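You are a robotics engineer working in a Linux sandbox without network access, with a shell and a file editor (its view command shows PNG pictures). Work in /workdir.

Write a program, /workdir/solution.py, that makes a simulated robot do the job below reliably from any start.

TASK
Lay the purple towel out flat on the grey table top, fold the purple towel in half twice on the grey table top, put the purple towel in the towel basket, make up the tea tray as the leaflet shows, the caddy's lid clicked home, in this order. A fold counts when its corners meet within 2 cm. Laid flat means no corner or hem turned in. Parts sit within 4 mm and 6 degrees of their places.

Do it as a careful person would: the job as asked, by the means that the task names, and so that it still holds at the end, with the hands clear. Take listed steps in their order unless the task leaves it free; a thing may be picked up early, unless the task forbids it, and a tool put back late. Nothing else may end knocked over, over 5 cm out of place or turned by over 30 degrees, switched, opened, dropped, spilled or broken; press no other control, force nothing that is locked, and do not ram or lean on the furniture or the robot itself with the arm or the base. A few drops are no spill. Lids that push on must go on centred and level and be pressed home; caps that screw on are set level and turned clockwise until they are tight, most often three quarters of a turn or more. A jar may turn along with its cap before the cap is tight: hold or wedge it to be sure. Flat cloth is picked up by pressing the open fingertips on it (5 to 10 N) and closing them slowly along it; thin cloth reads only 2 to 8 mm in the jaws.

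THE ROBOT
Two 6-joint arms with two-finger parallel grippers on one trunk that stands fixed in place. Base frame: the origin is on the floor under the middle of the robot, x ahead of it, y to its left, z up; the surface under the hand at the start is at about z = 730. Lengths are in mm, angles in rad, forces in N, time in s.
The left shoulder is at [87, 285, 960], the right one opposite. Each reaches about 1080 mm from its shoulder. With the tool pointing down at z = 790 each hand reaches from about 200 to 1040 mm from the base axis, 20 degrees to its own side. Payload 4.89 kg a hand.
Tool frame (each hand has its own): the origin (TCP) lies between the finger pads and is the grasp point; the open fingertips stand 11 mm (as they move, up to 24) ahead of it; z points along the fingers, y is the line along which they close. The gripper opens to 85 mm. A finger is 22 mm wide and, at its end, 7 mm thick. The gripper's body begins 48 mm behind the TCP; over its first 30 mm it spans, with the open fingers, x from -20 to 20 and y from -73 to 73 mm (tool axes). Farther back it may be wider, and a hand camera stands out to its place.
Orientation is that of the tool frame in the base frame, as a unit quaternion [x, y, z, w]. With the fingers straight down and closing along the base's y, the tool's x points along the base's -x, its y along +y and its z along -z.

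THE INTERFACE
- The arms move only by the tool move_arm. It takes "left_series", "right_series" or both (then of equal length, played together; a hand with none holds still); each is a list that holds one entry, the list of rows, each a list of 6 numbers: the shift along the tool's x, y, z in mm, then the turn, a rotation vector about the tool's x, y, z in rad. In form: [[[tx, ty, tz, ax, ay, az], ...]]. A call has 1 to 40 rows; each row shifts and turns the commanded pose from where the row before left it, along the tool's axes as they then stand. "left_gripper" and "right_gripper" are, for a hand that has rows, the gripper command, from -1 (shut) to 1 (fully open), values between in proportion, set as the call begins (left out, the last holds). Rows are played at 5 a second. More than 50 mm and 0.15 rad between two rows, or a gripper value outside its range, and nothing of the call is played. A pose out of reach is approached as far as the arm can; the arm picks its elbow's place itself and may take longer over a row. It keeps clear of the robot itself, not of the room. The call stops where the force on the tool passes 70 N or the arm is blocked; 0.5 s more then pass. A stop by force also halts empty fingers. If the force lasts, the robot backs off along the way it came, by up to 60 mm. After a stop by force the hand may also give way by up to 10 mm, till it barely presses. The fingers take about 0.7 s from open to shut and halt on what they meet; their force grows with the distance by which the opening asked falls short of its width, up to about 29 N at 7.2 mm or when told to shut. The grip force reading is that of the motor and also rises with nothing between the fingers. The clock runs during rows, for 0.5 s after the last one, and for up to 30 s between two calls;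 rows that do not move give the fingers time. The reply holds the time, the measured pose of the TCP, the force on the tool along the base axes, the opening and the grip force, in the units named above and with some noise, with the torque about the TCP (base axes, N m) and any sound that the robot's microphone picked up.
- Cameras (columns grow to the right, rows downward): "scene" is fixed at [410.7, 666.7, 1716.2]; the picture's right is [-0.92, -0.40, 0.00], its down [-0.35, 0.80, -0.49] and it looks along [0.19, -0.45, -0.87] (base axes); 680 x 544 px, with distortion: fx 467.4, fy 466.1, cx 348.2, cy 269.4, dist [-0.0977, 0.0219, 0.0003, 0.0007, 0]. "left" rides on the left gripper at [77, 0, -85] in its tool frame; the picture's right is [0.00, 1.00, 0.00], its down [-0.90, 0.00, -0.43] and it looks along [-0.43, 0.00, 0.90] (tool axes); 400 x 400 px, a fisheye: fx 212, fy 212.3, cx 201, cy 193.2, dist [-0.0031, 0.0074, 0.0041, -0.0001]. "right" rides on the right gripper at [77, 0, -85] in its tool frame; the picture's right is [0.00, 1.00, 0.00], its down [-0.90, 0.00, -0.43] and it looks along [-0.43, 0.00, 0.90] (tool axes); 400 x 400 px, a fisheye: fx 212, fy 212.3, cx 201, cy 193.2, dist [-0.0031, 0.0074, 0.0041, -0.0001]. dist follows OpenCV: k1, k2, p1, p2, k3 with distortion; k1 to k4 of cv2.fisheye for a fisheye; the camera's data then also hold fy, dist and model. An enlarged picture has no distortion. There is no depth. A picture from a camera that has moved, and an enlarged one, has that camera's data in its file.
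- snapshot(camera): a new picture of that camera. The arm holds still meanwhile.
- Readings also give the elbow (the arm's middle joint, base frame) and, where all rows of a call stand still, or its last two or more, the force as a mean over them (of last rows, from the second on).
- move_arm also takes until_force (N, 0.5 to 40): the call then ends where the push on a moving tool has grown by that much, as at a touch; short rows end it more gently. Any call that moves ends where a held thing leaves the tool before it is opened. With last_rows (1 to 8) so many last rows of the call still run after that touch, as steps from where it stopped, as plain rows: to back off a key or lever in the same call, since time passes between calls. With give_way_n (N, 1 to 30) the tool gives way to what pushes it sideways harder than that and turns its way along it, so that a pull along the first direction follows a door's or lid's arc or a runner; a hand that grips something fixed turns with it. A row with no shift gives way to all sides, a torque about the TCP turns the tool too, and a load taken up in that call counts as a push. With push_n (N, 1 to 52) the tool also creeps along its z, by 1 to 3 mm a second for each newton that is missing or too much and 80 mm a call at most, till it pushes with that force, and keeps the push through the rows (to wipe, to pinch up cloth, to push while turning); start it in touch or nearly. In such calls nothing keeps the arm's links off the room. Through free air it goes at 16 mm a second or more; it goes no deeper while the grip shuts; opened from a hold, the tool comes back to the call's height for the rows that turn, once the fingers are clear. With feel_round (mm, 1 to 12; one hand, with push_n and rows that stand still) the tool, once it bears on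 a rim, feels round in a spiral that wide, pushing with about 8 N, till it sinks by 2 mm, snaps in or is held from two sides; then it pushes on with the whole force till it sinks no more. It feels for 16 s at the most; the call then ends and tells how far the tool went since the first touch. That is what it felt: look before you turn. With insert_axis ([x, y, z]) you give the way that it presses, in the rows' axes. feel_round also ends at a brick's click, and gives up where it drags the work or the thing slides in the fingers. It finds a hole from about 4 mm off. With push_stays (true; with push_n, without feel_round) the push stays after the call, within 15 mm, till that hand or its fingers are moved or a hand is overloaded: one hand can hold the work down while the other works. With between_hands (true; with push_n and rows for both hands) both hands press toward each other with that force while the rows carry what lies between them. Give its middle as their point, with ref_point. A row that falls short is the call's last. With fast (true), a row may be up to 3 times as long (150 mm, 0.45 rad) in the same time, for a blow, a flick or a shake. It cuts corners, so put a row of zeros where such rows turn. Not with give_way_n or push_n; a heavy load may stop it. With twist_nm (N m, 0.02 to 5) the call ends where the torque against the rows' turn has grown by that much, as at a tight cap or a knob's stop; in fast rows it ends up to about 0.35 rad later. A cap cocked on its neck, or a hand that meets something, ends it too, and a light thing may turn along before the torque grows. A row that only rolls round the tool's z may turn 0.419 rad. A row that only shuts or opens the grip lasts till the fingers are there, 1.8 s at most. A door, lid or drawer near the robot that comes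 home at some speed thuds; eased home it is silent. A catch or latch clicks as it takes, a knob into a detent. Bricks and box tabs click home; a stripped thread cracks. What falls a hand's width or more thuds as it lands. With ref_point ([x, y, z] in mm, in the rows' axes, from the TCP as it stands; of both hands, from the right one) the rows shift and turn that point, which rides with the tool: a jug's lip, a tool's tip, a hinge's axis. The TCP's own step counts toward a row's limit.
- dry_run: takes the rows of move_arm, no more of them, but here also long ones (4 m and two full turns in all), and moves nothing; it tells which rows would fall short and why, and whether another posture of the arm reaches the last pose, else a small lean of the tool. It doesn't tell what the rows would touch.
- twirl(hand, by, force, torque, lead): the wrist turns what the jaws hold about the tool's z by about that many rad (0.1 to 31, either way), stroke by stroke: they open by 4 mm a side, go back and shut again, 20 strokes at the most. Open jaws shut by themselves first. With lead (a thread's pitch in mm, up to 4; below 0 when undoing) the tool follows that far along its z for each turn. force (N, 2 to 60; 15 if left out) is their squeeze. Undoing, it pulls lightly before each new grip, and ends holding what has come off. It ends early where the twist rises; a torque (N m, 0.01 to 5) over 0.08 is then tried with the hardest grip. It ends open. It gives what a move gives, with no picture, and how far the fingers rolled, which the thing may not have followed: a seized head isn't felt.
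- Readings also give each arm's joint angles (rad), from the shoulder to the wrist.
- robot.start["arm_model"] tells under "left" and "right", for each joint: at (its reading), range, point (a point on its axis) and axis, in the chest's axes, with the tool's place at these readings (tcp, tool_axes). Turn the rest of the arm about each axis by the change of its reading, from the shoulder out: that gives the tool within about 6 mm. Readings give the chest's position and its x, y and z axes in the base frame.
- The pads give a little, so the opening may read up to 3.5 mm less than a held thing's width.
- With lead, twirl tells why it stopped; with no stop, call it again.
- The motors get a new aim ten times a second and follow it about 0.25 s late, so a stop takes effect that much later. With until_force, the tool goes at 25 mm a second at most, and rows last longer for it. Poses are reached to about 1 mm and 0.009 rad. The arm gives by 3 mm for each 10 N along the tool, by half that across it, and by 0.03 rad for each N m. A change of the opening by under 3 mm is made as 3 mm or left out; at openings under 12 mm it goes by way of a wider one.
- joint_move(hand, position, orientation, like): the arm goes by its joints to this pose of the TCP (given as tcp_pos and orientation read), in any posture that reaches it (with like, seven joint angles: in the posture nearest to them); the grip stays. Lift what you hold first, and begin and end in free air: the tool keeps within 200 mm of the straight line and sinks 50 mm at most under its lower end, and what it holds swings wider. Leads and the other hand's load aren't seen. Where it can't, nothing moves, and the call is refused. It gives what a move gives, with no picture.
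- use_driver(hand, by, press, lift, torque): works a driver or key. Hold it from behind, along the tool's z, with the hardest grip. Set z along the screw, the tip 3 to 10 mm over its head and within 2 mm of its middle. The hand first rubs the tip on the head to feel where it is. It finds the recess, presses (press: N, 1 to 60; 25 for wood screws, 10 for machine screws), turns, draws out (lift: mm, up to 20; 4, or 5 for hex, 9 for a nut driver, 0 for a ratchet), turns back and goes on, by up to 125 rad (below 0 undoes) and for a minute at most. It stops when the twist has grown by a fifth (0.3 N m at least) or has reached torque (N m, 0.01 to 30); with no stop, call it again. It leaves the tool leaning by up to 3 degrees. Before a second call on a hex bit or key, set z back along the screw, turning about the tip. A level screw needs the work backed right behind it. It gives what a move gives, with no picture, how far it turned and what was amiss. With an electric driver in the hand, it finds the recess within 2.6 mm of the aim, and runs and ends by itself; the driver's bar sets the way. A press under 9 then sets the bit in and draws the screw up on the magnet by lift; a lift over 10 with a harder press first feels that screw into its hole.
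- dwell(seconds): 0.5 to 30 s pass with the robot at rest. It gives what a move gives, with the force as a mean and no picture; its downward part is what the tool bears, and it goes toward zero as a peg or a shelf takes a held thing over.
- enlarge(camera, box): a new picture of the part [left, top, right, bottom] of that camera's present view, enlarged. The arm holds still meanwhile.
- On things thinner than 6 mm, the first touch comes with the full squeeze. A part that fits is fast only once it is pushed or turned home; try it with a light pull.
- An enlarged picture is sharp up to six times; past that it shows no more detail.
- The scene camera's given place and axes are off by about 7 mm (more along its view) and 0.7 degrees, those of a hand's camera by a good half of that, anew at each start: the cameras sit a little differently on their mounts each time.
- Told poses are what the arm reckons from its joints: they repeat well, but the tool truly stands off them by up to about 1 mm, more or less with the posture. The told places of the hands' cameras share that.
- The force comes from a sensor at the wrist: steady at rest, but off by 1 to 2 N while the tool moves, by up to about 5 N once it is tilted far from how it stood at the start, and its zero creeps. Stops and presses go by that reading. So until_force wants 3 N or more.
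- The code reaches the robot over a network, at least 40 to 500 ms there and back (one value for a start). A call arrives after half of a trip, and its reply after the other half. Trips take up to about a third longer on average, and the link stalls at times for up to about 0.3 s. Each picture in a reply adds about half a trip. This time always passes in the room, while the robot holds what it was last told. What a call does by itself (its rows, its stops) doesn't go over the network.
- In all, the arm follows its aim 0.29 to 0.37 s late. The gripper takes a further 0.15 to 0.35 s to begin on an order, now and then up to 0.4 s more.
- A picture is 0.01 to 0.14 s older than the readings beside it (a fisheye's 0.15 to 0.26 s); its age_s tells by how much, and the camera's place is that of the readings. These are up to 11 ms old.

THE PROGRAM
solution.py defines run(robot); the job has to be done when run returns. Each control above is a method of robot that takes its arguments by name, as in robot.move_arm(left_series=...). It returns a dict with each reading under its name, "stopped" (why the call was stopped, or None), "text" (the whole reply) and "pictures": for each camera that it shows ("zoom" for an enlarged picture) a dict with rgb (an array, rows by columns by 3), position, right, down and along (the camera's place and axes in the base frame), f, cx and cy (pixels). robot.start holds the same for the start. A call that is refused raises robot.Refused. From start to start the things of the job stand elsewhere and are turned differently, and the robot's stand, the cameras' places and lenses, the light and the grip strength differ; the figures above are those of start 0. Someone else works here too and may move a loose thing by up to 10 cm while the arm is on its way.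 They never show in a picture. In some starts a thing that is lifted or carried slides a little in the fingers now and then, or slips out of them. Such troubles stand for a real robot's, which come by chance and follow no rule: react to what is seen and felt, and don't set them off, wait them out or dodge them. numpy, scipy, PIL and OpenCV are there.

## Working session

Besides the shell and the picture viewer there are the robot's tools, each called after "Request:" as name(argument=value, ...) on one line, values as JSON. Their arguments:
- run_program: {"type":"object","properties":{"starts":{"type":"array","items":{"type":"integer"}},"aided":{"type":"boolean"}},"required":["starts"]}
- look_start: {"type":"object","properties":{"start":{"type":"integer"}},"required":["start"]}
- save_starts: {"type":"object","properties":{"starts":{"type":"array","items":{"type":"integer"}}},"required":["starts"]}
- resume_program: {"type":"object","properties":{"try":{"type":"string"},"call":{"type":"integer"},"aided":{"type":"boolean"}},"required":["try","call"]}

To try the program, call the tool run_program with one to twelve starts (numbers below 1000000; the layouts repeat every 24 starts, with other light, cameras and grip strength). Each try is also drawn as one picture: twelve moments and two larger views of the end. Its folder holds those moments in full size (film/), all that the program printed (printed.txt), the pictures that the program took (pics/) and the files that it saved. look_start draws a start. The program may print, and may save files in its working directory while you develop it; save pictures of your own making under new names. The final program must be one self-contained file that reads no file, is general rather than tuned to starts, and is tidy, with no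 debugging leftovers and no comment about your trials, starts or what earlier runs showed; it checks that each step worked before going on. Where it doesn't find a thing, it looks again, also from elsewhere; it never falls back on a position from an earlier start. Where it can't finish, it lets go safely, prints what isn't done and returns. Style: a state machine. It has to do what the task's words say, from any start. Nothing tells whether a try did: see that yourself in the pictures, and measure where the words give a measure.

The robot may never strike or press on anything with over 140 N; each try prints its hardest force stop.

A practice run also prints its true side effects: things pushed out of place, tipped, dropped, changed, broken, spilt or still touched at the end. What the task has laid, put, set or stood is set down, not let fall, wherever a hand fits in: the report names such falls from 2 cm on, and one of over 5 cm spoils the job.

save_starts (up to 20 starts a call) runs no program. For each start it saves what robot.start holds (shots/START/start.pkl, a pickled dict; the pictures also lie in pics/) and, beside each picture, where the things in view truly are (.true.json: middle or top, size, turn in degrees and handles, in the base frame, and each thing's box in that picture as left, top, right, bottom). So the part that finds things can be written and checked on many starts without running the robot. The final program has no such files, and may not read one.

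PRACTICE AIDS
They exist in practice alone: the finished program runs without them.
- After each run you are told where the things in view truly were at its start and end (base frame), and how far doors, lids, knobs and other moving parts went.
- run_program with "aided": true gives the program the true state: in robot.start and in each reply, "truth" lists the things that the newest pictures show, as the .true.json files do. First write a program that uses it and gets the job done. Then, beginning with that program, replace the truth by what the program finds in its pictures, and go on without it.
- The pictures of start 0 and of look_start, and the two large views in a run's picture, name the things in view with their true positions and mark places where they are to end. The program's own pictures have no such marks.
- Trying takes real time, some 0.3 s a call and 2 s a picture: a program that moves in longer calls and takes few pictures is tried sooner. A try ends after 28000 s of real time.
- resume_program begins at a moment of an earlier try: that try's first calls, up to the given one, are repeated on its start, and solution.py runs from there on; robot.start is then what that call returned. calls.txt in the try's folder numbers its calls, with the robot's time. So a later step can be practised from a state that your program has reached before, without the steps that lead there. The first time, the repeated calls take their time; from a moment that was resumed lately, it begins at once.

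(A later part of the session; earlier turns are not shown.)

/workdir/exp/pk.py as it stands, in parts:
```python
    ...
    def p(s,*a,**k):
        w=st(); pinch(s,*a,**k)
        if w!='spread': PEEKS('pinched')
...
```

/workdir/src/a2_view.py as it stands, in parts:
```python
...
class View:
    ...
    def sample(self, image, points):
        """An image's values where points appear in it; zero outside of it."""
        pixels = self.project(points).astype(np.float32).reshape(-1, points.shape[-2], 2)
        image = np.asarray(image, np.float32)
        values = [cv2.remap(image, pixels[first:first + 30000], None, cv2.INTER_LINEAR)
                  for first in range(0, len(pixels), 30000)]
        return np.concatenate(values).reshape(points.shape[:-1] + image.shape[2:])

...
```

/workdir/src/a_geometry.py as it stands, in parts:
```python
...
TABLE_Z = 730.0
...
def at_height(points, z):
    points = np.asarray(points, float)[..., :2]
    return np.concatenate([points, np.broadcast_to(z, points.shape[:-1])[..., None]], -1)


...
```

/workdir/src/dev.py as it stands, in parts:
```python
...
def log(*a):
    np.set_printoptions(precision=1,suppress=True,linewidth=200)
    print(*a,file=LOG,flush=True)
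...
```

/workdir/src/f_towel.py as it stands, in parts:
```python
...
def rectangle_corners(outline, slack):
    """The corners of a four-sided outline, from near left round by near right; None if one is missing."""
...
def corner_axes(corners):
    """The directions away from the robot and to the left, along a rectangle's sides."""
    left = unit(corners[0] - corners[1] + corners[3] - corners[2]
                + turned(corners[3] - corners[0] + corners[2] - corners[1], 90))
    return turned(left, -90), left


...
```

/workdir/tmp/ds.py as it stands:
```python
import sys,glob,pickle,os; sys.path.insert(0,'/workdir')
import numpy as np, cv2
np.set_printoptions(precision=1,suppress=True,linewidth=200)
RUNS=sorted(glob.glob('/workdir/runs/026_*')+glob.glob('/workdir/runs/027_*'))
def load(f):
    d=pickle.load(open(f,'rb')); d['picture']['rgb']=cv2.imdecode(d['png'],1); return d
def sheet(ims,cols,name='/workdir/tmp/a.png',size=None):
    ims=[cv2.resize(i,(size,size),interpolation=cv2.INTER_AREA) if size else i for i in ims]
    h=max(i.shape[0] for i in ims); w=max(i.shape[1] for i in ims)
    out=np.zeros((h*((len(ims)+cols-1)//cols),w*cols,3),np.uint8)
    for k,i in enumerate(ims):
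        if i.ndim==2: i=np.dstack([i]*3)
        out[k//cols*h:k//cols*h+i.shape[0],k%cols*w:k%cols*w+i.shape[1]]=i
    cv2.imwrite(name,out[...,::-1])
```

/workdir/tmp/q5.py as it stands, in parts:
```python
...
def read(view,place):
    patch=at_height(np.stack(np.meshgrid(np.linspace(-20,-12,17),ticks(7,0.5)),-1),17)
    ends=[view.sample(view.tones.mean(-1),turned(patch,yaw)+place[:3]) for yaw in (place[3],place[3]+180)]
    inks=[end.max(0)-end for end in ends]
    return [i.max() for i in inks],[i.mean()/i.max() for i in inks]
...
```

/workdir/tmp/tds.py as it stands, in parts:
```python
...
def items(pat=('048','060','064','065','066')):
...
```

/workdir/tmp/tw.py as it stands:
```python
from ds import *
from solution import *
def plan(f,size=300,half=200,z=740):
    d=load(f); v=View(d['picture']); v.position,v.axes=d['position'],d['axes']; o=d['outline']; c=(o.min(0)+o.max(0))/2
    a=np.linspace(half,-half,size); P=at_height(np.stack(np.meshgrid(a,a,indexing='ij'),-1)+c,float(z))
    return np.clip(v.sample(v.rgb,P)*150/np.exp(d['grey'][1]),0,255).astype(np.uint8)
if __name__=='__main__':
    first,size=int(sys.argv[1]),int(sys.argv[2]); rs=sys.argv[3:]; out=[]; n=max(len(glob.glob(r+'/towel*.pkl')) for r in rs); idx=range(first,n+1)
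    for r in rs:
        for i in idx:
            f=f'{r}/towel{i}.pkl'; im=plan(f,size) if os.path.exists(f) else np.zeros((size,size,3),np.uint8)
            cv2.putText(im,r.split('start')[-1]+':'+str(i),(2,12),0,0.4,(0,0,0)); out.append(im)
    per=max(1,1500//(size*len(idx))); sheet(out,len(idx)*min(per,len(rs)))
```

```bash
cd /workdir && cat > tmp/pa.py <<'E'
"""peek analysis: fold 1, fold 2, stow"""
import re,glob,sys,json,numpy as np
np.set_printoptions(precision=0,suppress=True,linewidth=220)
def turned(p,a): c,s=np.cos(np.radians(a)),np.sin(np.radians(a)); p=np.array(p,float); p[...,:2]=p[...,:2]@np.array([[c,s],[-s,c]]); return p
def ang(v): return np.degrees(np.arctan2(v[1],v[0]))
f=lambda v:'('+' '.join('%3.0f'%x for x in v)+')'
want=sys.argv[1]
for d in sorted(sum((glob.glob('/workdir/runs/'+p) for p in sys.argv[2:]),[])):
    L=open(d+'/log.txt').read().split('\n'); state=None; order=None; sil=None; prev=None; P=[]
    for l in L:
        if l.startswith('==='): state=l.split()[1]; P=[]
        if l.startswith('PEEK'): P.append(json.loads(l[5:]))
        m=re.match(r'  \* tidy\? \d (\[\[.*?\]\])',l)
        if m: sil=np.array(eval(m[1]))
        m=re.match(r'TOWEL folds (\d) (\w+) spread \d+ (\[\[.*?\]\])',l)
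        if not m: continue
        k=np.array(eval(m[3]),float); fo=int(m[1])
        if fo==0 and m[2]=='ok': order=[np.argmax(k[:,:2]@v) for v in ((-1,1),(-1,-1),(1,-1),(1,1))]
        if order is None: continue
        k=k[order]; Z=np.array([0,0,730.])
        if state==want and P:
            k0,s0=prev; a=ang(s0[0]-s0[1])-90; T=lambda p: turned(p,-a)
            S={p[0]:(np.array(p[1])[order],{s:np.array([*v[:2],730]) for s,v in p[2].items()},p[3]) for p in P}
            S['end']=(k,)+S[P[-1][0]][1:]
            if want=='fold_first':
                for side,far,near,w in (('left',3,0,0),('right',2,1,1)):
                    print(d[-3:],side[0],'tip-finger',' '.join(n[0]+f(T(v[0][far]-v[1][side])) for n,v in S.items()),'| base',' '.join(n[0]+f(T(v[0][near]-k0[near])[:2]) for n,v in S.items()),'w',S['pinched'][2][w])
            if want=='fold_second':
                print(d[-3:],'NR',' '.join(n[0]+f(T(v[0][1]-v[1]['right'])) for n,v in S.items()),'| FR',' '.join(n[0]+f(T(v[0][2]-v[1]['right'])) for n,v in S.items()),'| base',' '.join(n[0]+f(T(v[0][0]-k0[0])[:2]) for n,v in S.items()))
            if want=='stow':
                c=min(sil,key=lambda p:np.linalg.norm(p-k[:,:2].mean(0))); a=ang(sil.mean(0)-c)
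                c0=min(s0,key=lambda p:np.linalg.norm(p-k0[:,:2].mean(0))); a0=ang(s0.mean(0)-c0)
                print(d[-3:],'before',' '.join(f(turned(k0[j]-[*c0,730],-a0)) for j in (0,3,2,1)))
                for n,v in S.items(): print('    %-7s'%n,' '.join(f(turned(v[0][j]-v[1]['right'],-(a0 if n=='pinched' else a))) for j in (0,3,2,1)),v[2][1])
        prev=(k,sil)
E
cd tmp; python3 pa.py fold_first '070_*' | sort -k2,2 -s; python3 pa.py fold_second '070_*'
```

```text
229 l tip-finger p(  4  19  17) l( -0  19  28) e(-16  20  11) | base p(  5   1) l(  5   1) e(  4   2) w 4.5
230 l tip-finger p(  5  20  16) l(  0  19  28) e(-18  20  11) | base p(  3  -1) l(  3  -2) e(  2   0) w 4.9
231 l tip-finger p(  6  16  19) l(  1  16  32) e(-27  20   8) | base p(  3  -5) l(  5  -5) e(  5  -4) w 2.9
232 l tip-finger p(  4  19  16) l(  1  18  25) e(-17  14  12) | base p(  4   0) l(  5  -1) e(  8   2) w 3.6
233 l tip-finger p(  4  21  16) l(  0  21  27) e(  0  14  48) | base p(  6   0) l(  6   0) e( 18   2) w 4.2
234 l tip-finger p(  6  20  18) l( -0  20  30) e( 18  18  30) | base p(  2  -1) l(  2  -1) e(  2  -1) w 3.6
234 l tip-finger p(  2  21   5) l(  1  20  18) e(-31  23  15) | base p(  2   0) l(  4   0) e(  3   0) w 4.0
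235 l tip-finger p(  1  16   4) l(  1  16  15) e(-31  18  20) | base p(  1  -0) l(  5  -0) e(  3  -0) w 5.2
236 l tip-finger p(  4  18  14) l( -0  16  27) e(-27  14  11) | base p(  4   2) l(  4   2) e(  4   2) w 4.1
237 l tip-finger p(  9  16  17) l(  3  16  31) e(-39  16   5) | base p(  6  -1) l(  5  -1) e(  5  -1) w 7.2
238 l tip-finger p(  6  20  19) l(  0  20  31) e(-23  24   9) | base p(  2  -3) l(  2  -3) e(  3  -3) w 4.1
238 l tip-finger p(  7  18  22) l(  0  19  36) e(-25  18  10) | base p(  2   1) l(  2   1) e(  2   1) w 3.2
239 l tip-finger p(  8  19  25) l( -0  20  37) e(-27  20  10) | base p(  3   1) l(  4  -0) e(  4  -1) w 4.5
240 l tip-finger p(  5  22  17) l(  0  20  28) e(-42  12   6) | base p(  3   0) l(  1  -2) e(  0   0) w 3.6
240 l tip-finger p(  6  17  20) l(  0  16  32) e(-31  17  12) | base p(  2  -1) l(  3  -2) e(  2  -2) w 2.9
229 r tip-finger p(  7 -18  21) l(  0 -18  35) e(-43 -25   9) | base p(  4   1) l(  1   3) e(  1   3) w 5.1
230 r tip-finger p(  8 -17  21) l(  0 -17  34) e(-48 -23   9) | base p(  6  -2) l(  5  -2) e(  5  -2) w 2.9
231 r tip-finger p(  6 -17  14) l(  2 -16  27) e( 23   9  15) | base p( 10  -4) l(  9  -4) e(  0   0) w 4.0
232 r tip-finger p(  3 -18  16) l(  0 -19  25) e(-59 -21  10) | base p(  4   0) l(  4   0) e( -0   1) w 3.6
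233 r tip-finger p(  5 -18  14) l(  2 -17  25) e( 13 -19  16) | base p(  8  -1) l(  7  -2) e( -7   3) w 3.4
234 r tip-finger p(  5 -18  14) l(  0 -18  26) e( 13 -25  17) | base p(  4  -0) l(  4  -0) e(  3  -0) w 3.2
234 r tip-finger p(  3 -18   8) l(  1 -18  21) e(-58 -28   9) | base p(  1   1) l(  5   0) e(  4   1) w 4.0
235 r tip-finger p(  5 -12  21) l(  1 -13  31) e(-64 -21   5) | base p(  3  -1) l(  5  -2) e(  5  -2) w 6.1
236 r tip-finger p(  7 -14  21) l( -0 -14  33) e(-55 -23   9) | base p(  3   2) l(  3   2) e(  2   2) w 2.9
237 r tip-finger p(  6 -17  15) l(  1 -17  27) e( 22   3  15) | base p(  7  -2) l(  3  -0) e(-10   2) w 4.0
238 r tip-finger p(  4 -15  14) l(  2 -16  24) e( 21  13  16) | base p(  8  -3) l(  5  -2) e( -8  -0) w 4.1
238 r tip-finger p(  4 -14  21) l(  1 -14  32) e(-50 -18   9) | base p(  0   0) l( -1   0) e( -1   0) w 3.2
239 r tip-finger p(  2 -19  15) l(  1 -19  26) e(-80 -19  10) | base p(  2  -0) l( -1   0) e(-15   2) w 3.5
240 r tip-finger p(  5 -16  15) l(  1 -16  28) e( 30   4  14) | base p(  5  -1) l(  4   0) e(  3   1) w 6.5
240 r tip-finger p(  5 -18  15) l(  2 -17  29) e(-63 -22   9) | base p(  5  -1) l(  4   0) e(  4  -1) w 5.0
229 NR p(-21  -1   5) l(-20  -1  18) e(-28  31  23) | FR p(-15  -1  32) l(-13  -0  46) e( -9  47  16) | base p( -1  -4) l( -1  -5) e( -1  -5)
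230 NR p(-20  -3   7) l(-20  -3  18) e(-25  34  27) | FR p(-21   2  23) l(-20   2  34) e(-16  39  15) | base p( -1  -7) l( -2  -8) e( -0  -9)
232 NR p(-18  -4   4) l(-18  -3  16) e(-33  23  24) | FR p(-25  -5  19) l(-25  -5  30) e(-28  40  19) | base p(  0  -2) l( -3  -6) e( -4 -13)
234 NR p(-18  -2   9) l(-18  -3  21) e(-29  29  20) | FR p( 28   9  56) l(  3  28  43) e( 13  50  22) | base p(  5  -3) l(  5  -3) e(  5  -3)
234 NR p(-18 -13   4) l(-19 -13  22) e(-31  30  27) | FR p(-32  -2  27) l(-33   3  39) e(-30  45  17) | base p( -1  -3) l( -1  -5) e( -2  -5)
235 NR p(-14  -2   8) l(-14  -2  21) e(-26  25  36) | FR p(-30   5  25) l(-30   4  38) e(-33  43  18) | base p( -1  -4) l(  0  -4) e( -1  -4)
236 NR p(-20  -2   4) l(-20  -1  15) e(-30  21  21) | FR p(-28  -1  27) l(-28  -0  38) e(-26  45  20) | base p(  1  -2) l(  1  -2) e( -1  -5)
238 NR p(-20 -12   4) l(-20 -12  16) e(-29  31  24) | FR p(-22   2  25) l(-22   1  36) e(-19  38  17) | base p(  6  -3) l(  7  -6) e(  6  -5)
239 NR p(-17  -3   6) l(-17  -3  17) e(-27  24  30) | FR p(-31   6  26) l(-31   3  35) e(-33  31  17) | base p(  2  -2) l(  3  -5) e(  2 -10)
240 NR p(-17  -1  18) l(-18  -1  31) e(-24  30  22) | FR p(-27   0  25) l(-29   1  37) e(-30  43  14) | base p(  1  -1) l(  1  -1) e( -2  -5)
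```

```bash
cd /workdir/tmp && cat tds.py | head -40; cat tw1.py; ls ../runs/070_start234/*.pkl | grep towel; grep -n "TOWEL" ../runs/070_start234/log.txt | cut -c1-60
```

```text
"""dataset of towel pictures with the true corners"""
from ds import *
from solution import *
import re
def items(pat=('048','060','064','065','066')):
    for r in sorted(sum((glob.glob(f'/workdir/runs/{p}_*') for p in pat),[])):
        fs=sorted(glob.glob(r+'/towel*.pkl'),key=lambda s:int(re.findall(r'\d+',s)[-1])); seq=[]; n=0
        for l in open(r+'/log.txt'):
            if l.startswith('=== make_room'): seq.append(None)
            if l.startswith('=== spread'): n+=1
            m=re.match(r'TOWEL folds (\d) (\w+) spread \d+ (\[\[.*?\]\]) ([\d.]+)',l)
            if m: seq.append((int(m[1]),m[2]=='ok',np.array(eval(m[3]),float)+0.5*np.sign(eval(m[3])),float(m[4]),n))
        if len(seq)!=len(fs): continue
        for f,s in zip(fs,seq):
            if s:
                d=load(f); v=View(d['picture'],grey=d['grey']); v.position,v.axes=d['position'],d['axes']
                yield dict(f=f,name=f.split('start')[-1].replace('/towel',':')[:-4],v=v,o=d['outline'],folds=s[0],ok=s[1],k=s[2],share=s[3],n=s[4])
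if __name__=='__main__':
    A=[];B=[]
    for it in items():
        if it['folds']==0 and it['ok']:
            c=rectangle_corners(it['o'],12); k=it['k']; k=k[[np.linalg.norm(k[:,:2]-p,axis=1).argmin() for p in c]]
            tips=[]
            for p in c:
                s=it['o']@unit(p-c.mean(0)); tips.append(it['o'][s>s.max()-1.5].mean(0))
            A.append((c-k[:,:2]).ravel()); B.append((np.array(tips)-k[:,:2]).ravel()); print(it['name'],A[-1],B[-1],k[:,2]-730)
    for X in (np.array(A),np.array(B)):
        print(X.mean(0),X.std(0)); D=np.hstack([X[:,6:8]-X[:,0:2],X[:,4:6]-X[:,2:4]]); print('   far-near',D.mean(0),D.std(0))
from tw import *
r=sys.argv[1]; size=int(sys.argv[2]); idx=[int(x) for x in sys.argv[3:]]
out=[]
for i in idx:
    im=plan(f'{r}/towel{i}.pkl',size); cv2.putText(im,str(i),(2,12),0,0.4,(0,0,0)); out.append(im)
sheet(out,max(1,1500//size))
../runs/070_start234/towel1.pkl
../runs/070_start234/towel10.pkl
../runs/070_start234/towel11.pkl
../runs/070_start234/towel12.pkl
../runs/070_start234/towel13.pkl
../runs/070_start234/towel2.pkl
../runs/070_start234/towel3.pkl
../runs/070_start234/towel4.pkl
../runs/070_start234/towel5.pkl
../runs/070_start234/towel6.pkl
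../runs/070_start234/towel7.pkl
../runs/070_start234/towel8.pkl
../runs/070_start234/towel9.pkl
133:TOWEL folds 0 BAD spread 264 [[542, 54, 733], [580, -61,
171:TOWEL folds 0 BAD spread 433 [[467, 161, 733], [476, -15
210:TOWEL folds 0 ok spread 443 [[779, 152, 742], [787, -155
239:TOWEL folds 1 ok spread 325 [[524, 156, 760], [544, -156
272:TOWEL folds 2 ok spread 64 [[531, 154, 750], [513, 153, 
282:TOWEL folds 2 BAD spread 61 [[542, -12, 749], [533, -28,
305:TOWEL folds 0 BAD spread 320 [[535, 68, 735], [665, -32,
344:TOWEL folds 0 ok spread 443 [[468, 163, 733], [463, -156
376:TOWEL folds 1 ok spread 324 [[471, 163, 733], [467, -155
410:TOWEL folds 2 ok spread 15 [[469, 158, 733], [471, 151, 
420:TOWEL folds 2 ok spread 16 [[515, -75, 733], [523, -80, 
445:TOWEL folds 2 ok spread 18 [[714, -284, 737], [712, -291
```

```bash
cd /workdir/tmp && python3 - <<'E'
from tds import *
its=[it for it in items(('069','070')) if it['folds']>0]
print(len(its))
def rect(it,n=330):
    c=rectangle_corners(it['o'],22)
    if c is None: c=cv2.boxPoints(cv2.minAreaRect(it['o'].astype(np.float32))); away,left=np.array([1,0]),np.array([0,1])
    else: away,left=corner_axes(c)
    m=c.mean(0); h=110; w=185 if it['folds']==1 else 110
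    u,v=np.meshgrid(np.arange(w,-w,-0.75),np.arange(h,-h,-0.75))
    P=at_height(m+u[...,None]*left+v[...,None]*away,TABLE_Z+(10 if it['folds']==1 else 18))
    im=it['v'].sample(it['v'].rgb,P).astype(np.uint8).copy()
    cv2.putText(im,it['name']+(' ok' if it['ok'] else ' BAD'),(2,12),0,0.45,(0,0,0)); return im
A=[rect(it) for it in its if it['folds']==1 and it['name'][:3] in('234','229','233','235','219','231','228','223')][:9]
cv2.imwrite('a.png',np.vstack([np.hstack(A[i:i+3]) for i in (0,3,6)])[...,::-1])
E
```

```text
93
```

View /workdir/tmp/a.png

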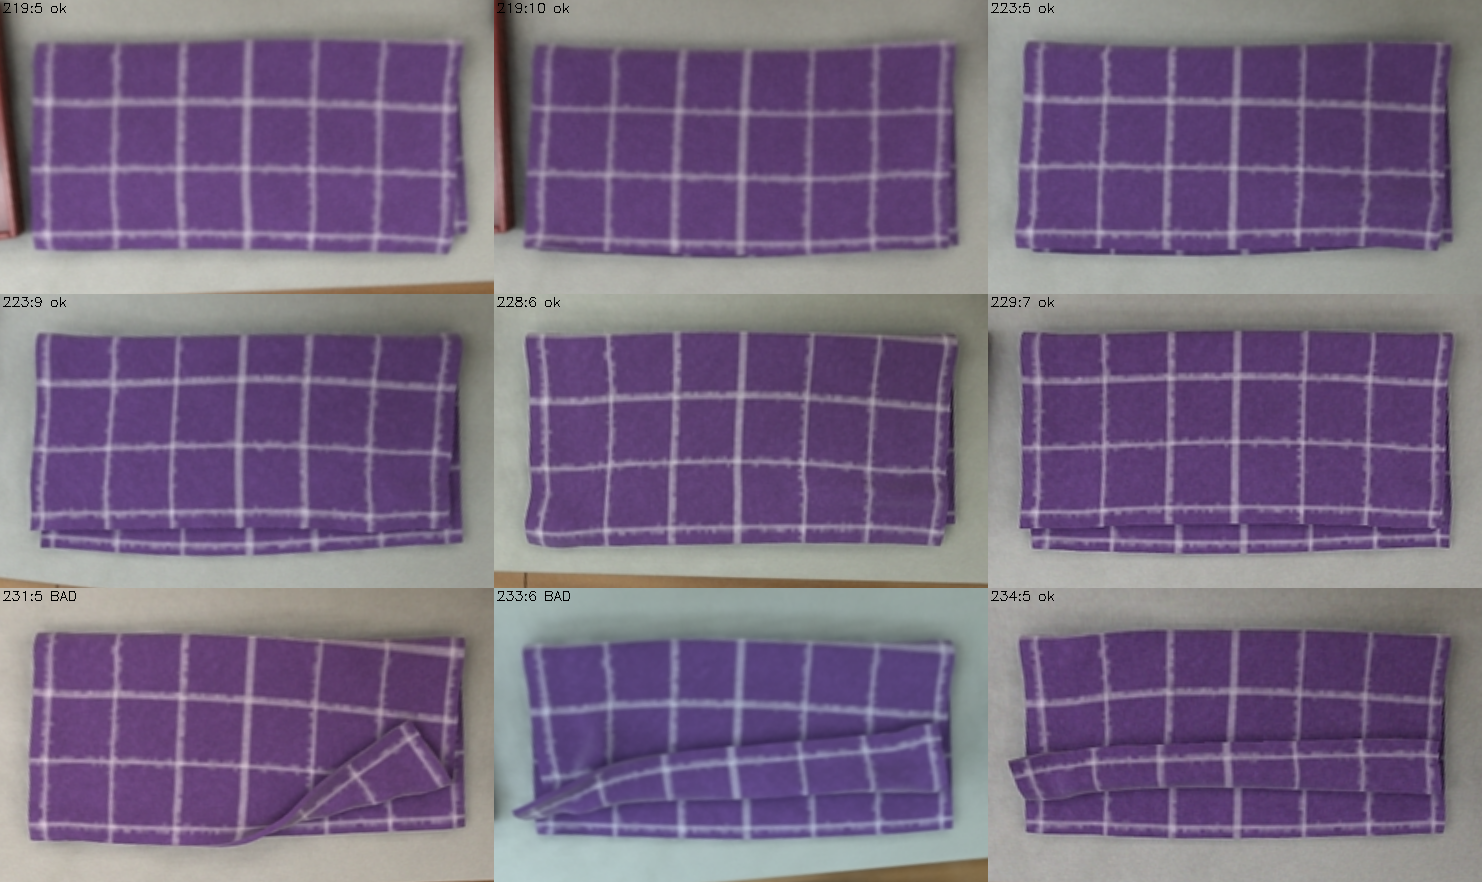

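```bash
cd /workdir && wc -l src/*.py && cat src/f_towel.py
```

```text
   218 src/a2_view.py
   224 src/a3_things.py
    94 src/a4_world.py
   152 src/a_geometry.py
   224 src/b_rig.py
   213 src/c_survey.py
   193 src/d_plan.py
   130 src/dev.py
   279 src/e_parts.py
   496 src/f_towel.py
   232 src/g_job.py
  2455 total
# --------------------------------------------------------------------- towel

@dataclass
class Tip:
    """A point that stands out of the towel's outline, and how much of a hem runs up to it from both sides."""

    point: np.ndarray
    outward: np.ndarray
    sharpness: float
    hemmed: float

    def is_corner(self):
        return bool(self.hemmed > 0.65 and self.sharpness > 0.3)


def hem_marks(view, outline):
    """For each point of the outline, whether the white line that follows the towel's hems lies just inside."""
    tangents = np.roll(outline, -5, 0) - np.roll(outline, 5, 0)
    inward = turned(tangents, 90) * np.sign(cv2.contourArea(outline.astype(np.float32), True))
    inward /= np.linalg.norm(inward, axis=1, keepdims=True) + 1e-9
    points = outline[:, None] + inward[:, None] * np.arange(1, 19)[:, None]
    light = cv2.blur(view.sample(view.tones[..., 1], at_height(points, TABLE_Z + 5)), (1, 3))
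    return (light[:, 4:-5] - np.maximum(light[:, :-9], light[:, 9:])).max(1) > 0.08


def heap_tips(view, outline):
    """The outline's points that stand out most."""
    low = outline.min(0) - 70
    mask = np.zeros((outline.max(0) - low + 70).astype(int)[::-1], np.float32)
    cv2.fillPoly(mask, [np.round(outline - low).astype(np.int32)], 1.0)

    def cloth_round(radius):
        offsets = ring(0, radius, 0, 150)[:, :2]
        x, y = np.moveaxis(np.round(outline[:, None] + offsets - low).astype(int), -1, 0)
        return mask[y, x], offsets

    near, offsets = cloth_round(30)
    sharpness = 1 - near.mean(1) - cloth_round(65)[0].mean(1)
    marks, tips = hem_marks(view, outline), []
    for index in np.argsort(-sharpness):
        if sharpness[index] > 0.1 and all(distance(outline[index], tip.point) > 45 for tip in tips):
            hemmed = min(marks.take(index + way * np.arange(10, 40), mode="wrap").mean() for way in (1, -1))
            tips.append(Tip(outline[index], -unit(near[index] @ offsets), sharpness[index], hemmed))
    return tips[:6]


def rectangle_corners(outline, slack):
    """The corners of a four-sided outline, from near left round by near right; None if one is missing."""
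    centre, _, angle = cv2.minAreaRect(outline.astype(np.float32))
    angle = wrap(angle, 90)
    corners = []
    for signs in np.array([(-1, 1), (-1, -1), (1, -1), (1, 1)]):
        points = turned(outline - centre, -angle) * signs
        inward = points[points.sum(1).argmax()] - points
        hems = [points[(np.abs(inward[:, axis]) < slack) & (np.abs(inward[:, 1 - axis] - 22) < 14), axis]
                for axis in (0, 1)]
        if min(map(len, hems)) < 10:
            return None
        corners.append(centre + turned([np.median(hem) for hem in hems] * signs, angle))
    return np.array(corners)


def outermost(outline, corners):
    """The very tips of an outline at its corners."""
    reaches = outline @ np.array([unit(corner - corners.mean(0)) for corner in corners]).T
    return np.array([outline[reach > reach.max() - 1.5].mean(0) for reach in reaches.T])


def disorder(view, corners, z):
    """How much of the pattern inside a rectangle runs askew, in its worst quarter."""
    u, v = np.meshgrid(*[np.linspace(0.06, 0.94, 96)] * 2)
    points = np.stack([(1 - u) * (1 - v), u * (1 - v), u * v, (1 - u) * v], -1) @ corners
    light = cv2.GaussianBlur(view.sample(view.tones[..., 1], at_height(points, TABLE_Z + z)), (0, 0), 1.3)
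    along, across = np.gradient(light)
    tensor = cv2.GaussianBlur(np.dstack([along * across, along ** 2 + across ** 2]), (0, 0), 2)
    tensor[..., 0] = 2 * np.abs(tensor[..., 0])
    quarters = cv2.resize(tensor, (2, 2), interpolation=cv2.INTER_AREA)
    return float((quarters[..., 0] / quarters[..., 1]).max())


def side_lengths(corners):
    """The lengths of the near, right, far and left side."""
    return np.linalg.norm(corners - np.roll(corners, -1, 0), axis=1)


def corner_axes(corners):
    """The directions away from the robot and to the left, along a rectangle's sides."""
    left = unit(corners[0] - corners[1] + corners[3] - corners[2]
                + turned(corners[3] - corners[0] + corners[2] - corners[1], 90))
    return turned(left, -90), left


class Towel:
    """Spreads, folds and stows the towel."""

    NEAR_HEM = 34.0
    HANDS_APART = 248.0
    PAD_BEARING = 10.0
    # By the number of folds: the height of the edges, and the limits of the width and the depth.
    FORMS = [(5, (302, 332), (302, 332)), (10, (300, 338), (145, 164)), (14, (145, 180), (145, 174))]

    def __init__(self, rig, world):
        self.rig, self.world = rig, world
        self.zone = self.view = None
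        self.holders = []
        self.folds = 0
        self.spreads = 0
        self.by_hem = False
        self.pinches = []
        self.inset = 26.0
        self.loose_corner = None

    def middle(self):
        return (self.world.towel.min(0) + self.world.towel.max(0)) / 2

    def look(self, centre):
        """Take the towel's outline from a picture that shows all of it."""
        rig, world = self.rig, self.world
        for radius, height in ((225, 430), (260, 490), (260, 490)):
            view = rig.look(rig.nearer(centre), centre, radius, height)
            outline, whole = towel_outline(view, centre, TABLE_Z + self.FORMS[self.folds][0], world.tray)
            if outline is None:
                break
            world.towel = outline
            if whole:
                KEEP(view, outline)
                self.view = view
                return
            centre = self.middle()
        raise Trouble("the towel is not where it was")

    def corners(self):
        return rectangle_corners(self.world.towel, 22 if self.folds else 12)

    def tidy(self, corners):
        """Whether the towel lies as it should after its folds, with nothing turned in."""
        outline = self.world.towel
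        z, widths, depths = self.FORMS[self.folds]
        sides = side_lengths(corners)
        NOTE("tidy?", self.folds, corners.round().tolist(), sides, depth_inside(outline, corners),
             area(outline) / area(corners), disorder(self.view, corners, z))
        if self.in_basket():
            widths = depths = (140, 186)
        return (all(low < length < high for length, (low, high) in zip(sides, (widths, depths) * 2))
                and depth_inside(outline, corners).min() > -13 - 3 * self.folds
                and area(outline) > 0.94 * area(corners)
                and disorder(self.view, corners, z) < 0.32)

    def overhang(self):
        """How far the towel stands out over the basket's rim."""
        basket = self.world.basket
        return box_gap(self.world.towel, basket, basket[3], BASKET_HALF).max()

    def in_basket(self):
        return self.overhang() < 15

    def approach(self, poses, width, start, push):
        """Come down on the cloth with open fingers until they press on it."""
        rig = self.rig
        rig.travel({side: shifted(pose, UP * 70) for side, pose in poses.items()}, grip=width)
        rig.move({side: [shifted(pose, UP * start)] for side, pose in poses.items()}, speed=120)
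        rig.grip(poses, width, wait=3 + int(start / 3), push_n=push)
        self.holders = sorted({*self.holders, *poses})

    def pinch_hems(self, hems, width, inset, thickness, push=8):
        """Pinch all layers at (point, outward, yaw): the outer finger slides on the table, the inner one stays on top."""
        rig = self.rig

        def pose(side, opening):
            point, outward, yaw = hems[side]
            middle = point - outward * (inset - max(opening, 8) / 2)
            for tilt in np.linspace(np.arcsin(min(max(0.35, thickness / 23), thickness / (opening + 7))), 0, 20):
                tip = at_height(middle, TABLE_Z + (opening / 2 + 7) * np.sin(tilt))
                tilted = tip_pose(tip, opening, wrap(yaw), 0, -np.degrees(tilt) * (heading(yaw + 90) @ outward))
                if rig.arms[side].reaches(tilted):
                    break
            return tilted

        self.approach({side: pose(side, width) for side in hems}, width, 4, push)
        widths = width * np.array([1, 0.66, 0.38, 0] if width < 50 else [1, 0.72, 0.5, 0.3, 0])
        for before, after in zip(widths, widths[1:]):
            steps = {side: (pose(side, after) - pose(side, before)) * [1, 1, 0, 1, 1, 1] for side in hems}
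            self.brush({side: [rig.pose(side) + step] for side, step in steps.items()}, grip=after, wait=1,
                       speed=1.7 * max(2, *(np.linalg.norm(step[:2]) for step in steps.values())), push_n=push)
        self.tighten(hems, push)

    def tighten(self, sides, push):
        """Soft cloth can halt the fingers before they squeeze; easing them and shutting again cures that."""
        for _ in range(2):
            weak = [side for side in sides if self.rig.squeeze(side) < 8]
            if weak:
                before = [(self.rig.width(side), self.rig.squeeze(side)) for side in weak]
                self.rig.grip(weak, 3.4, wait=5, push_n=push)
                self.rig.grip(weak, 0, wait=2, push_n=push)
                NOTE("tightened", before, [(self.rig.width(side), self.rig.squeeze(side)) for side in weak])

    def check_hold(self):
        if any(self.rig.width(side) < 1.5 for side in self.holders):
            raise Slip("the towel is not between the fingers")

    def brush(self, paths, **options):
        """Move open fingers on or off the cloth, which can feel to the hand like a slip."""
        try:
            self.rig.move(paths, **options)
        except Slip:
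            self.rig.move(paths, **options)

    def lift_off(self, paths, **options):
        self.holders = []
        self.brush(paths, speed=120, **options)

    def let_go(self, rise=80):
        poses = {side: self.rig.pose(side) for side in self.holders}
        self.rig.grip(poses, max(30, *map(self.rig.width, poses)))
        self.lift_off({side: [shifted(pose, UP * rise)] for side, pose in poses.items()})

    def lay_down(self):
        """After trouble, put a towel that is still held on the folding place."""
        rig = self.rig
        self.holders = [side for side in self.holders if rig.width(side) > 1.5]
        if not self.holders:
            return
        if max(rig.pose(side)[2] for side in self.holders) > 900:
            rig.rest(*set(SIDES) - set(self.holders))
            self.lay_out((self.HANDS_APART - 30) * (len(self.holders) - 1))
        else:
            rig.move({side: [with_height(rig.pose(side), min(rig.pose(side)[2], TABLE_Z + 70))]
                      for side in self.holders}, speed=100)
            self.let_go()

    def can_pinch(self, side, point, yaw):
        pose = tip_pose(at_height(point, TABLE_Z + 6), 46, wrap(yaw))
        return (self.rig.arms[side].reaches(pose) and abs(pose[3]) < 175 and point[0] > self.world.front + 12
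                and self.world.clearance(self.world.discs(without="towel"), pose, 46) > 3)

    def side_by_side(self, left, right):
        """Whether the hands can work at two points at once, each clear of the other's forearm."""
        bases = [self.rig.arms[side].base for side in SIDES]
        return (unit(left[:2] - right[:2])[1] > -0.35
                and min(segment_gap(right, bases[0], left), segment_gap(left, bases[1], right)) > 140)

    def uses(self, side, point):
        return sum(hand == side and distance(point, used) < 25 for hand, used in self.pinches)

    def hem_grips(self, tips):
        """Where both hands can pinch a hem that lies free from corner to corner, if there is one."""
        outline, choices = self.world.towel, []
        for a, b in permutations([tip.point for tip in tips if tip.is_corner()], 2):
            across = unit(a - b)
            outward = turned(across, 90) * np.sign((a - outline.mean(0)) @ turned(across, 90))
            hems = {side: (min(outline, key=lambda point: distance(point, corner - across * SIGN[side] * 20 + outward * 5)),
                           outward, bearing(across) - 90 - 90 * SIGN[side]) for side, corner in zip(SIDES, (a, b))}
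            if (290 < distance(a, b) < 328 and np.abs(depth_inside(outline, np.linspace(a, b, 12))).max() < 30
                    and self.side_by_side(a, b)
                    and all(self.can_pinch(side, point - outward * 14, yaw) for side, (point, _, yaw) in hems.items())):
                choices.append((across[1] - 0.3 * outward[0], hems))
        return max(choices, key=lambda choice: choice[0], default=(0, None))[1]

    def options(self, tips, side, inset):
        """The tips that a hand can pinch, each with its pose and its merit, which wanes with every use."""
        for tip in tips:
            point, yaw = tip.point - tip.outward * inset, wrap(bearing(tip.outward) - 90 * SIGN[side])
            if self.can_pinch(side, point, yaw):
                yield (tip, tip_pose(at_height(point, TABLE_Z + 6), 46, yaw),
                       tip.sharpness + 0.3 * tip.hemmed * bool(self.spreads) - 0.2 * self.uses(side, point))

    def pair_grips(self, tips):
        """Poses for both hands on the tips that most likely are neighbouring corners, if there are such."""
        pairs = []
        for (a, left, left_merit), (b, right, right_merit) in product(*(self.options(tips, side, self.inset)
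                                                                        for side in SIDES)):
            across = unit(left[:2] - right[:2])
            # Unless the bulk lies on the robot's side of the pair, laying it out turns the held hem over.
            overturns = (self.world.towel.mean(0) - right[:2]) @ turned(across, 90) < -25
            if self.spreads:
                likely = self.side_by_side(left, right) and distance(a.point, b.point) < 385
            else:
                likely = left[1] - right[1] > 130 and distance(left, right) < TOWEL_SIDE - 15
            merit = left_merit + right_merit + distance(left, right) / 1500 + 0.4 * (across[1] - overturns)
            if likely and merit > 0.6:
                pairs.append((merit, {"left": left, "right": right}))
        return max(pairs, key=lambda pair: pair[0], default=(0, None))[1]

    def single_grip(self, tips, inset):
        """A pose for one hand on the likeliest corner. Laid out by that, the towel shows the next corner."""
        best = self.loose_corner if self.folds == 2 else (0, self.middle()[1])
        singles = [(merit + 0.4 * tip.is_corner() - distance(tip.point, best) / 1500 - abs(pose[3]) / 2000, {side: pose})
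                   for side in SIDES for tip, pose, merit in self.options(tips, side, inset)]
        if not singles:
            raise Trouble("no corner of the towel can be reached")
        return max(singles, key=lambda single: single[0])[1]

    def lead(self, stations, apart, **options):
        """Lead the holding hands side by side through stations (x, y, z, how far they turn toward each other)."""
        return self.rig.move({side: [np.array([x, y + SIGN[side] * apart / 2, z, -SIGN[side] * splay, 0, 0])
                                     for x, y, z, splay in stations] for side in self.holders}, **options)

    def pinch_tips(self, grips):
        """Gather the cloth between upright fingers at the poses."""
        rig = self.rig
        poses = list(grips.values())
        # Hands that are far apart close in on each other, so as not to stretch the cloth between them.
        give = unit(at_height(poses[-1] - poses[0], 0.0)) * 0.35 * (distance(poses[0], poses[-1]) > 255)
        self.approach(grips, 46, 16, 7)
        for before, after in ((46, 25), (25, 12), (12, 0)):
            self.brush({side: [shifted(rig.pose(side), sign * give * (before - after))]
                        for side, sign in zip(grips, (1, -1))}, speed=12, grip=after, wait=2, push_n=7)
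        self.tighten(grips, 7)

    def holds_firmly(self):
        """Try the hold with a short lift; a poor hold is let go again."""
        rig = self.rig
        low = {side: [shifted(rig.pose(side), UP * 3)] for side in self.holders}
        self.brush({side: [shifted(rig.pose(side), UP * 40)] for side in low}, speed=80, wait=2)
        NOTE("pinched", [(rig.width(side), rig.squeeze(side)) for side in low])
        if all(rig.width(side) > (2.5 if rig.squeeze(side) > 20 else 3.3) and rig.squeeze(side) > 7 for side in low):
            return True
        rig.move(low, speed=80)
        self.let_go()
        return False

    def spread(self):
        """Lift the towel by a free hem, two corners or one, and lay it out. Gives where it lies then."""
        rig, tips = self.rig, heap_tips(self.view, self.world.towel)
        doubled = self.folds or self.by_hem and area(self.world.towel) < 0.62 * TOWEL_SIDE ** 2
        hems = not doubled and self.hem_grips(tips)
        self.by_hem = False
        if hems:
            NOTE("hem grips", {side: (point, yaw) for side, (point, _, yaw) in hems.items()})
            self.pinch_hems(hems, 40, 34, 4)
        else:
            # Farther in from the tip, the fingers take only the uppermost of several layers.
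            grips = not doubled and self.pair_grips(tips) or self.single_grip(tips, 48 if doubled else self.inset)
            NOTE("grips", {side: pose[:4] for side, pose in grips.items()})
            self.pinches += grips.items()
            rig.rest(*set(SIDES) - set(grips))
            self.pinch_tips(grips)
        self.folds, self.inset = 0, 34.0
        if not self.holds_firmly():
            return self.middle()
        self.spreads, self.inset, self.by_hem = self.spreads + 1, 26.0, bool(hems)
        poses = [rig.pose(side) for side in self.holders]
        x, y = np.mean(poses, 0)[:2]
        above = (np.clip(x - 40, self.world.front + 80, 720), y, 1120 if len(poses) == 2 else 1230, 90 * self.by_hem)
        apart = min(distance(poses[0], poses[-1]) - 5 * self.by_hem, 272 if hems else self.HANDS_APART)
        self.lead([above], apart, speed=140)
        if len(poses) == 2 and not hems:
            taut = self.lead([above], self.HANDS_APART, until_force=5)
            apart = distance(rig.pose("left"), rig.pose("right")) - 10 * taut
        self.check_hold()
        self.lay_out(apart)
        return self.zone

    def lay_out(self, apart):
        """Lay the hanging towel on the folding place. Two hands draw it over the table's front edge, which smooths it."""
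        front, y = self.world.front, self.zone[1]
        high = max(self.rig.pose(side)[2] for side in self.holders)
        if len(self.holders) == 2:
            far = front + self.NEAR_HEM + (280 if self.by_hem else 271)
            first, second, last = (90, 90, 90) if self.by_hem else (0, 22, 45)
            self.lead([(front - 40, y, high, first), (front - 40, y, 950, first)], apart, speed=200, wait=2)
            self.lead([(front + 62, y, 860, first), (front + 162, y, 800, second),
                       (far - 20 * self.by_hem, y, 775, last), (far, y, 761, last)], apart, speed=125)
        else:
            # A single corner is drawn slantwise across the place, turned otherwise each time.
            splay = (45, 90, 0, 135)[self.spreads % 4]
            NOTE("twist", splay)
            self.lead([(front + 45, y + 125, high, splay)], 0, speed=200, wait=2)
            self.lead([(front + 45 + 250 * share, y + 125 - 255 * share, z, splay)
                       for share, z in ((0.15, 1090), (0.45, 900), (0.8, 795), (1, 775), (1, 761))], 0, speed=125)
        self.smooth_corners()
        self.let_go()

    def smooth_corners(self):
        """Open the fingers so that the inner ones hold the cloth down and the outer ones stroke the corners flat."""
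        rig = self.rig
        outward = {side: at_height(heading(rig.pose(side)[3] + 90 * SIGN[side]), 0.0) for side in self.holders}
        for before, after in ((6, 22), (22, 46)):
            rig.move({side: [shifted(rig.pose(side), outward[side] * (after - before) / 2)] for side in outward},
                     grip=after, wait=1, speed=(after - before) * 0.85)

    def flip(self, flips, rise, lift=80):
        """Lead the pinched hems over in an arc; if one slips, back again. Flips are (start, end, yaw, lean) by hand."""
        rig = self.rig
        arcs = {side: [tip_pose(at_height(start + (end - start) * (1 - np.cos(angle)) / 2,
                                          TABLE_Z + 12 + rise * angle / np.pi + 100 * np.sin(angle)), 0, yaw, lean)
                       for angle in np.linspace(0, np.pi, 12)]
                for side, (start, end, yaw, lean) in flips.items()}
        self.check_hold()
        try:
            FLIP_SLIP(self, arcs)
            rig.move({side: arc[1:] for side, arc in arcs.items()})
            self.check_hold()
        except Slip:
            reached = np.argmin([distance(pose, rig.pose("left")) for pose in arcs["left"]])
            rig.move({side: arc[reached::-1] for side, arc in arcs.items()})
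            self.let_go(lift)
            raise
        self.folds += 1
        self.let_go(lift)

    def fold_first(self, corners):
        """Both hands bring the far corners onto the near ones.

        The upper layer goes a little to the left, as it will be the inner one of the second fold.
        """
        away, left = corner_axes(corners)
        tips = outermost(self.world.towel, corners) @ left
        aside = TUNE("s1", 10) + corners.T @ [1, 1, -1, -1] @ left / 2
        NOTE("aside", aside, tips - tips[0], (corners - corners[0]) @ left)
        hems, flips = {}, {}
        for side, far, near, short in (("left", 3, 0, TUNE("f1l", 38)), ("right", 2, 1, TUNE("f1r", 55))):
            hem = corners[far] - left * SIGN[side] * 20
            hems[side] = (hem, away, bearing(away) - 90 * SIGN[side])
            flips[side] = (hem - away * 30, hem + away * ((corners[near] - hem) @ away + short) + left * aside,
                           hems[side][2], 0)
        self.pinch_hems(hems, 40, 34, 4)
        self.flip(flips, TUNE("z1", 4))

    def fold_second(self, corners):
        """Both hands, one behind the other, bring the right end of the strip onto the left one."""
        away, left = corner_axes(corners)
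        hems, flips = {}, {}
        for side, start, end, inward, lean in (("right", 1, 0, TUNE("in2", 25), 25), ("left", 2, 3, -22, 0)):
            hems[side] = (corners[start] + away * inward, -left, bearing(away))
            flips[side] = (hems[side][0] + left * 32, corners[end] + away * (inward + TUNE("x2", 6)) - left * TUNE("f2", 46),
                           bearing(away), lean)
        self.rig.rest("left")
        self.pinch_hems({"right": hems["right"]}, 44, 36, 8)
        start, _, yaw, lean = flips["right"]
        self.rig.go("right", tip_pose(at_height(start, TABLE_Z + 12), 0, yaw, lean))
        self.pinch_hems({"left": hems["left"]}, 44, 36, 8)
        self.flip(flips, TUNE("z2", 14), 50)
        self.loose_corner = corners[0]
        # The right hand is under the left forearm and leaves sideways.
        self.rig.move({"left": [shifted(self.rig.pose("left"), UP * 70)],
                       "right": [shifted(self.rig.pose("right"), (0, -220, 10))]})

    def open_corner(self, corners):
        """The folded towel's corner at which its four corners meet, and the direction from there to its middle."""
        corner = min(corners, key=lambda each: distance(each, self.loose_corner))
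        return corner, unit(corners.mean(0) - corner)

    def turn_pad(self, corners):
        """Slide the folded towel round under open fingertips until its open corner points at the robot."""
        rig = self.rig
        corner, inward = self.open_corner(corners)
        turn, goal = wrap(self.PAD_BEARING - bearing(inward)), self.zone + [-10, -55]
        for side, half_turn in product(SIDES[::-1], (0, 180)):
            start = tip_pose(at_height(corners.mean(0), TABLE_Z + 5), 74, bearing(inward) + half_turn)
            way = np.linspace(start, [*goal, start[2], start[3] + turn, 0, 0], 4)
            if all(map(rig.arms[side].reaches, way)):
                break
        else:
            raise Trouble("the folded towel cannot be reached")
        rig.make_way(side, *way)
        rig.travel({side: shifted(start, UP * 35)}, grip=74)
        rig.go(side, start, until_force=4)
        rig.go(side, *[with_height(pose, rig.pose(side)[2]) for pose in way[1:]], speed=50, push_n=6, wait=1)
        self.loose_corner = goal - heading(self.PAD_BEARING) * distance(corner, start)
        self.lift_off({side: [shifted(rig.pose(side), UP * 60)]}, grip=FULL_OPEN)
        return goal

    def landing(self):
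        """The path on which the right hand lays the hanging towel along one of the basket's diagonals."""
        basket, arm = self.world.basket, self.rig.arms["right"]
        stations = ((150, 252), (150, 165), (118, 116), (76, 73), (38, 42), (0, 22))
        paths = []
        for direction in wrap(basket[3] + 45 + 90 * np.arange(4)):
            path = [tip_pose(at_height(basket[:2] + heading(direction) * (ahead - 58), TABLE_Z + height),
                             12, direction - 90, 0, 25) for ahead, height in stations]
            short = max(distance(pose, arm.within(pose)) for pose in path)
            if short < 60 and all(arm.reaches(arm.within(pose), 0) for pose in path):
                paths.append((3 * short + abs(direction - self.PAD_BEARING), path))
        if not paths:
            raise Trouble("the basket cannot be reached")
        return min(paths, key=lambda path: path[0])[1]

    def stow(self, corners):
        """Lift the folded towel by its four corners and lay it into the basket."""
        rig, side, path = self.rig, "right", self.landing()
        corner, inward = self.open_corner(corners)
        rig.rest(OTHER[side])
        self.pinch_hems({side: (corner, -inward, bearing(inward) - 90)}, 76, 62, 12, 16)
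        self.check_hold()
        rig.go(side, *[tip_pose(at_height(corner + inward * ahead, TABLE_Z + height), 12, bearing(inward) - 90, 0, roll)
                       for ahead, height, roll in ((65, 28, 30), (72, 68, 25), (90, 138, 25), (100, 248, 25))],
               speed=100, wait=3)
        self.check_hold()
        rig.go(side, path[0], speed=130, wait=3)
        self.check_hold()
        rig.go(side, *path[1:], speed=80, wait=1)
        self.loose_corner = rig.pose(side)[:2]
        rig.grip([side], 30)
        clear = backed_off(rig.pose(side), 55)
        self.lift_off({side: [clear, shifted(clear, UP * 60)]})
```

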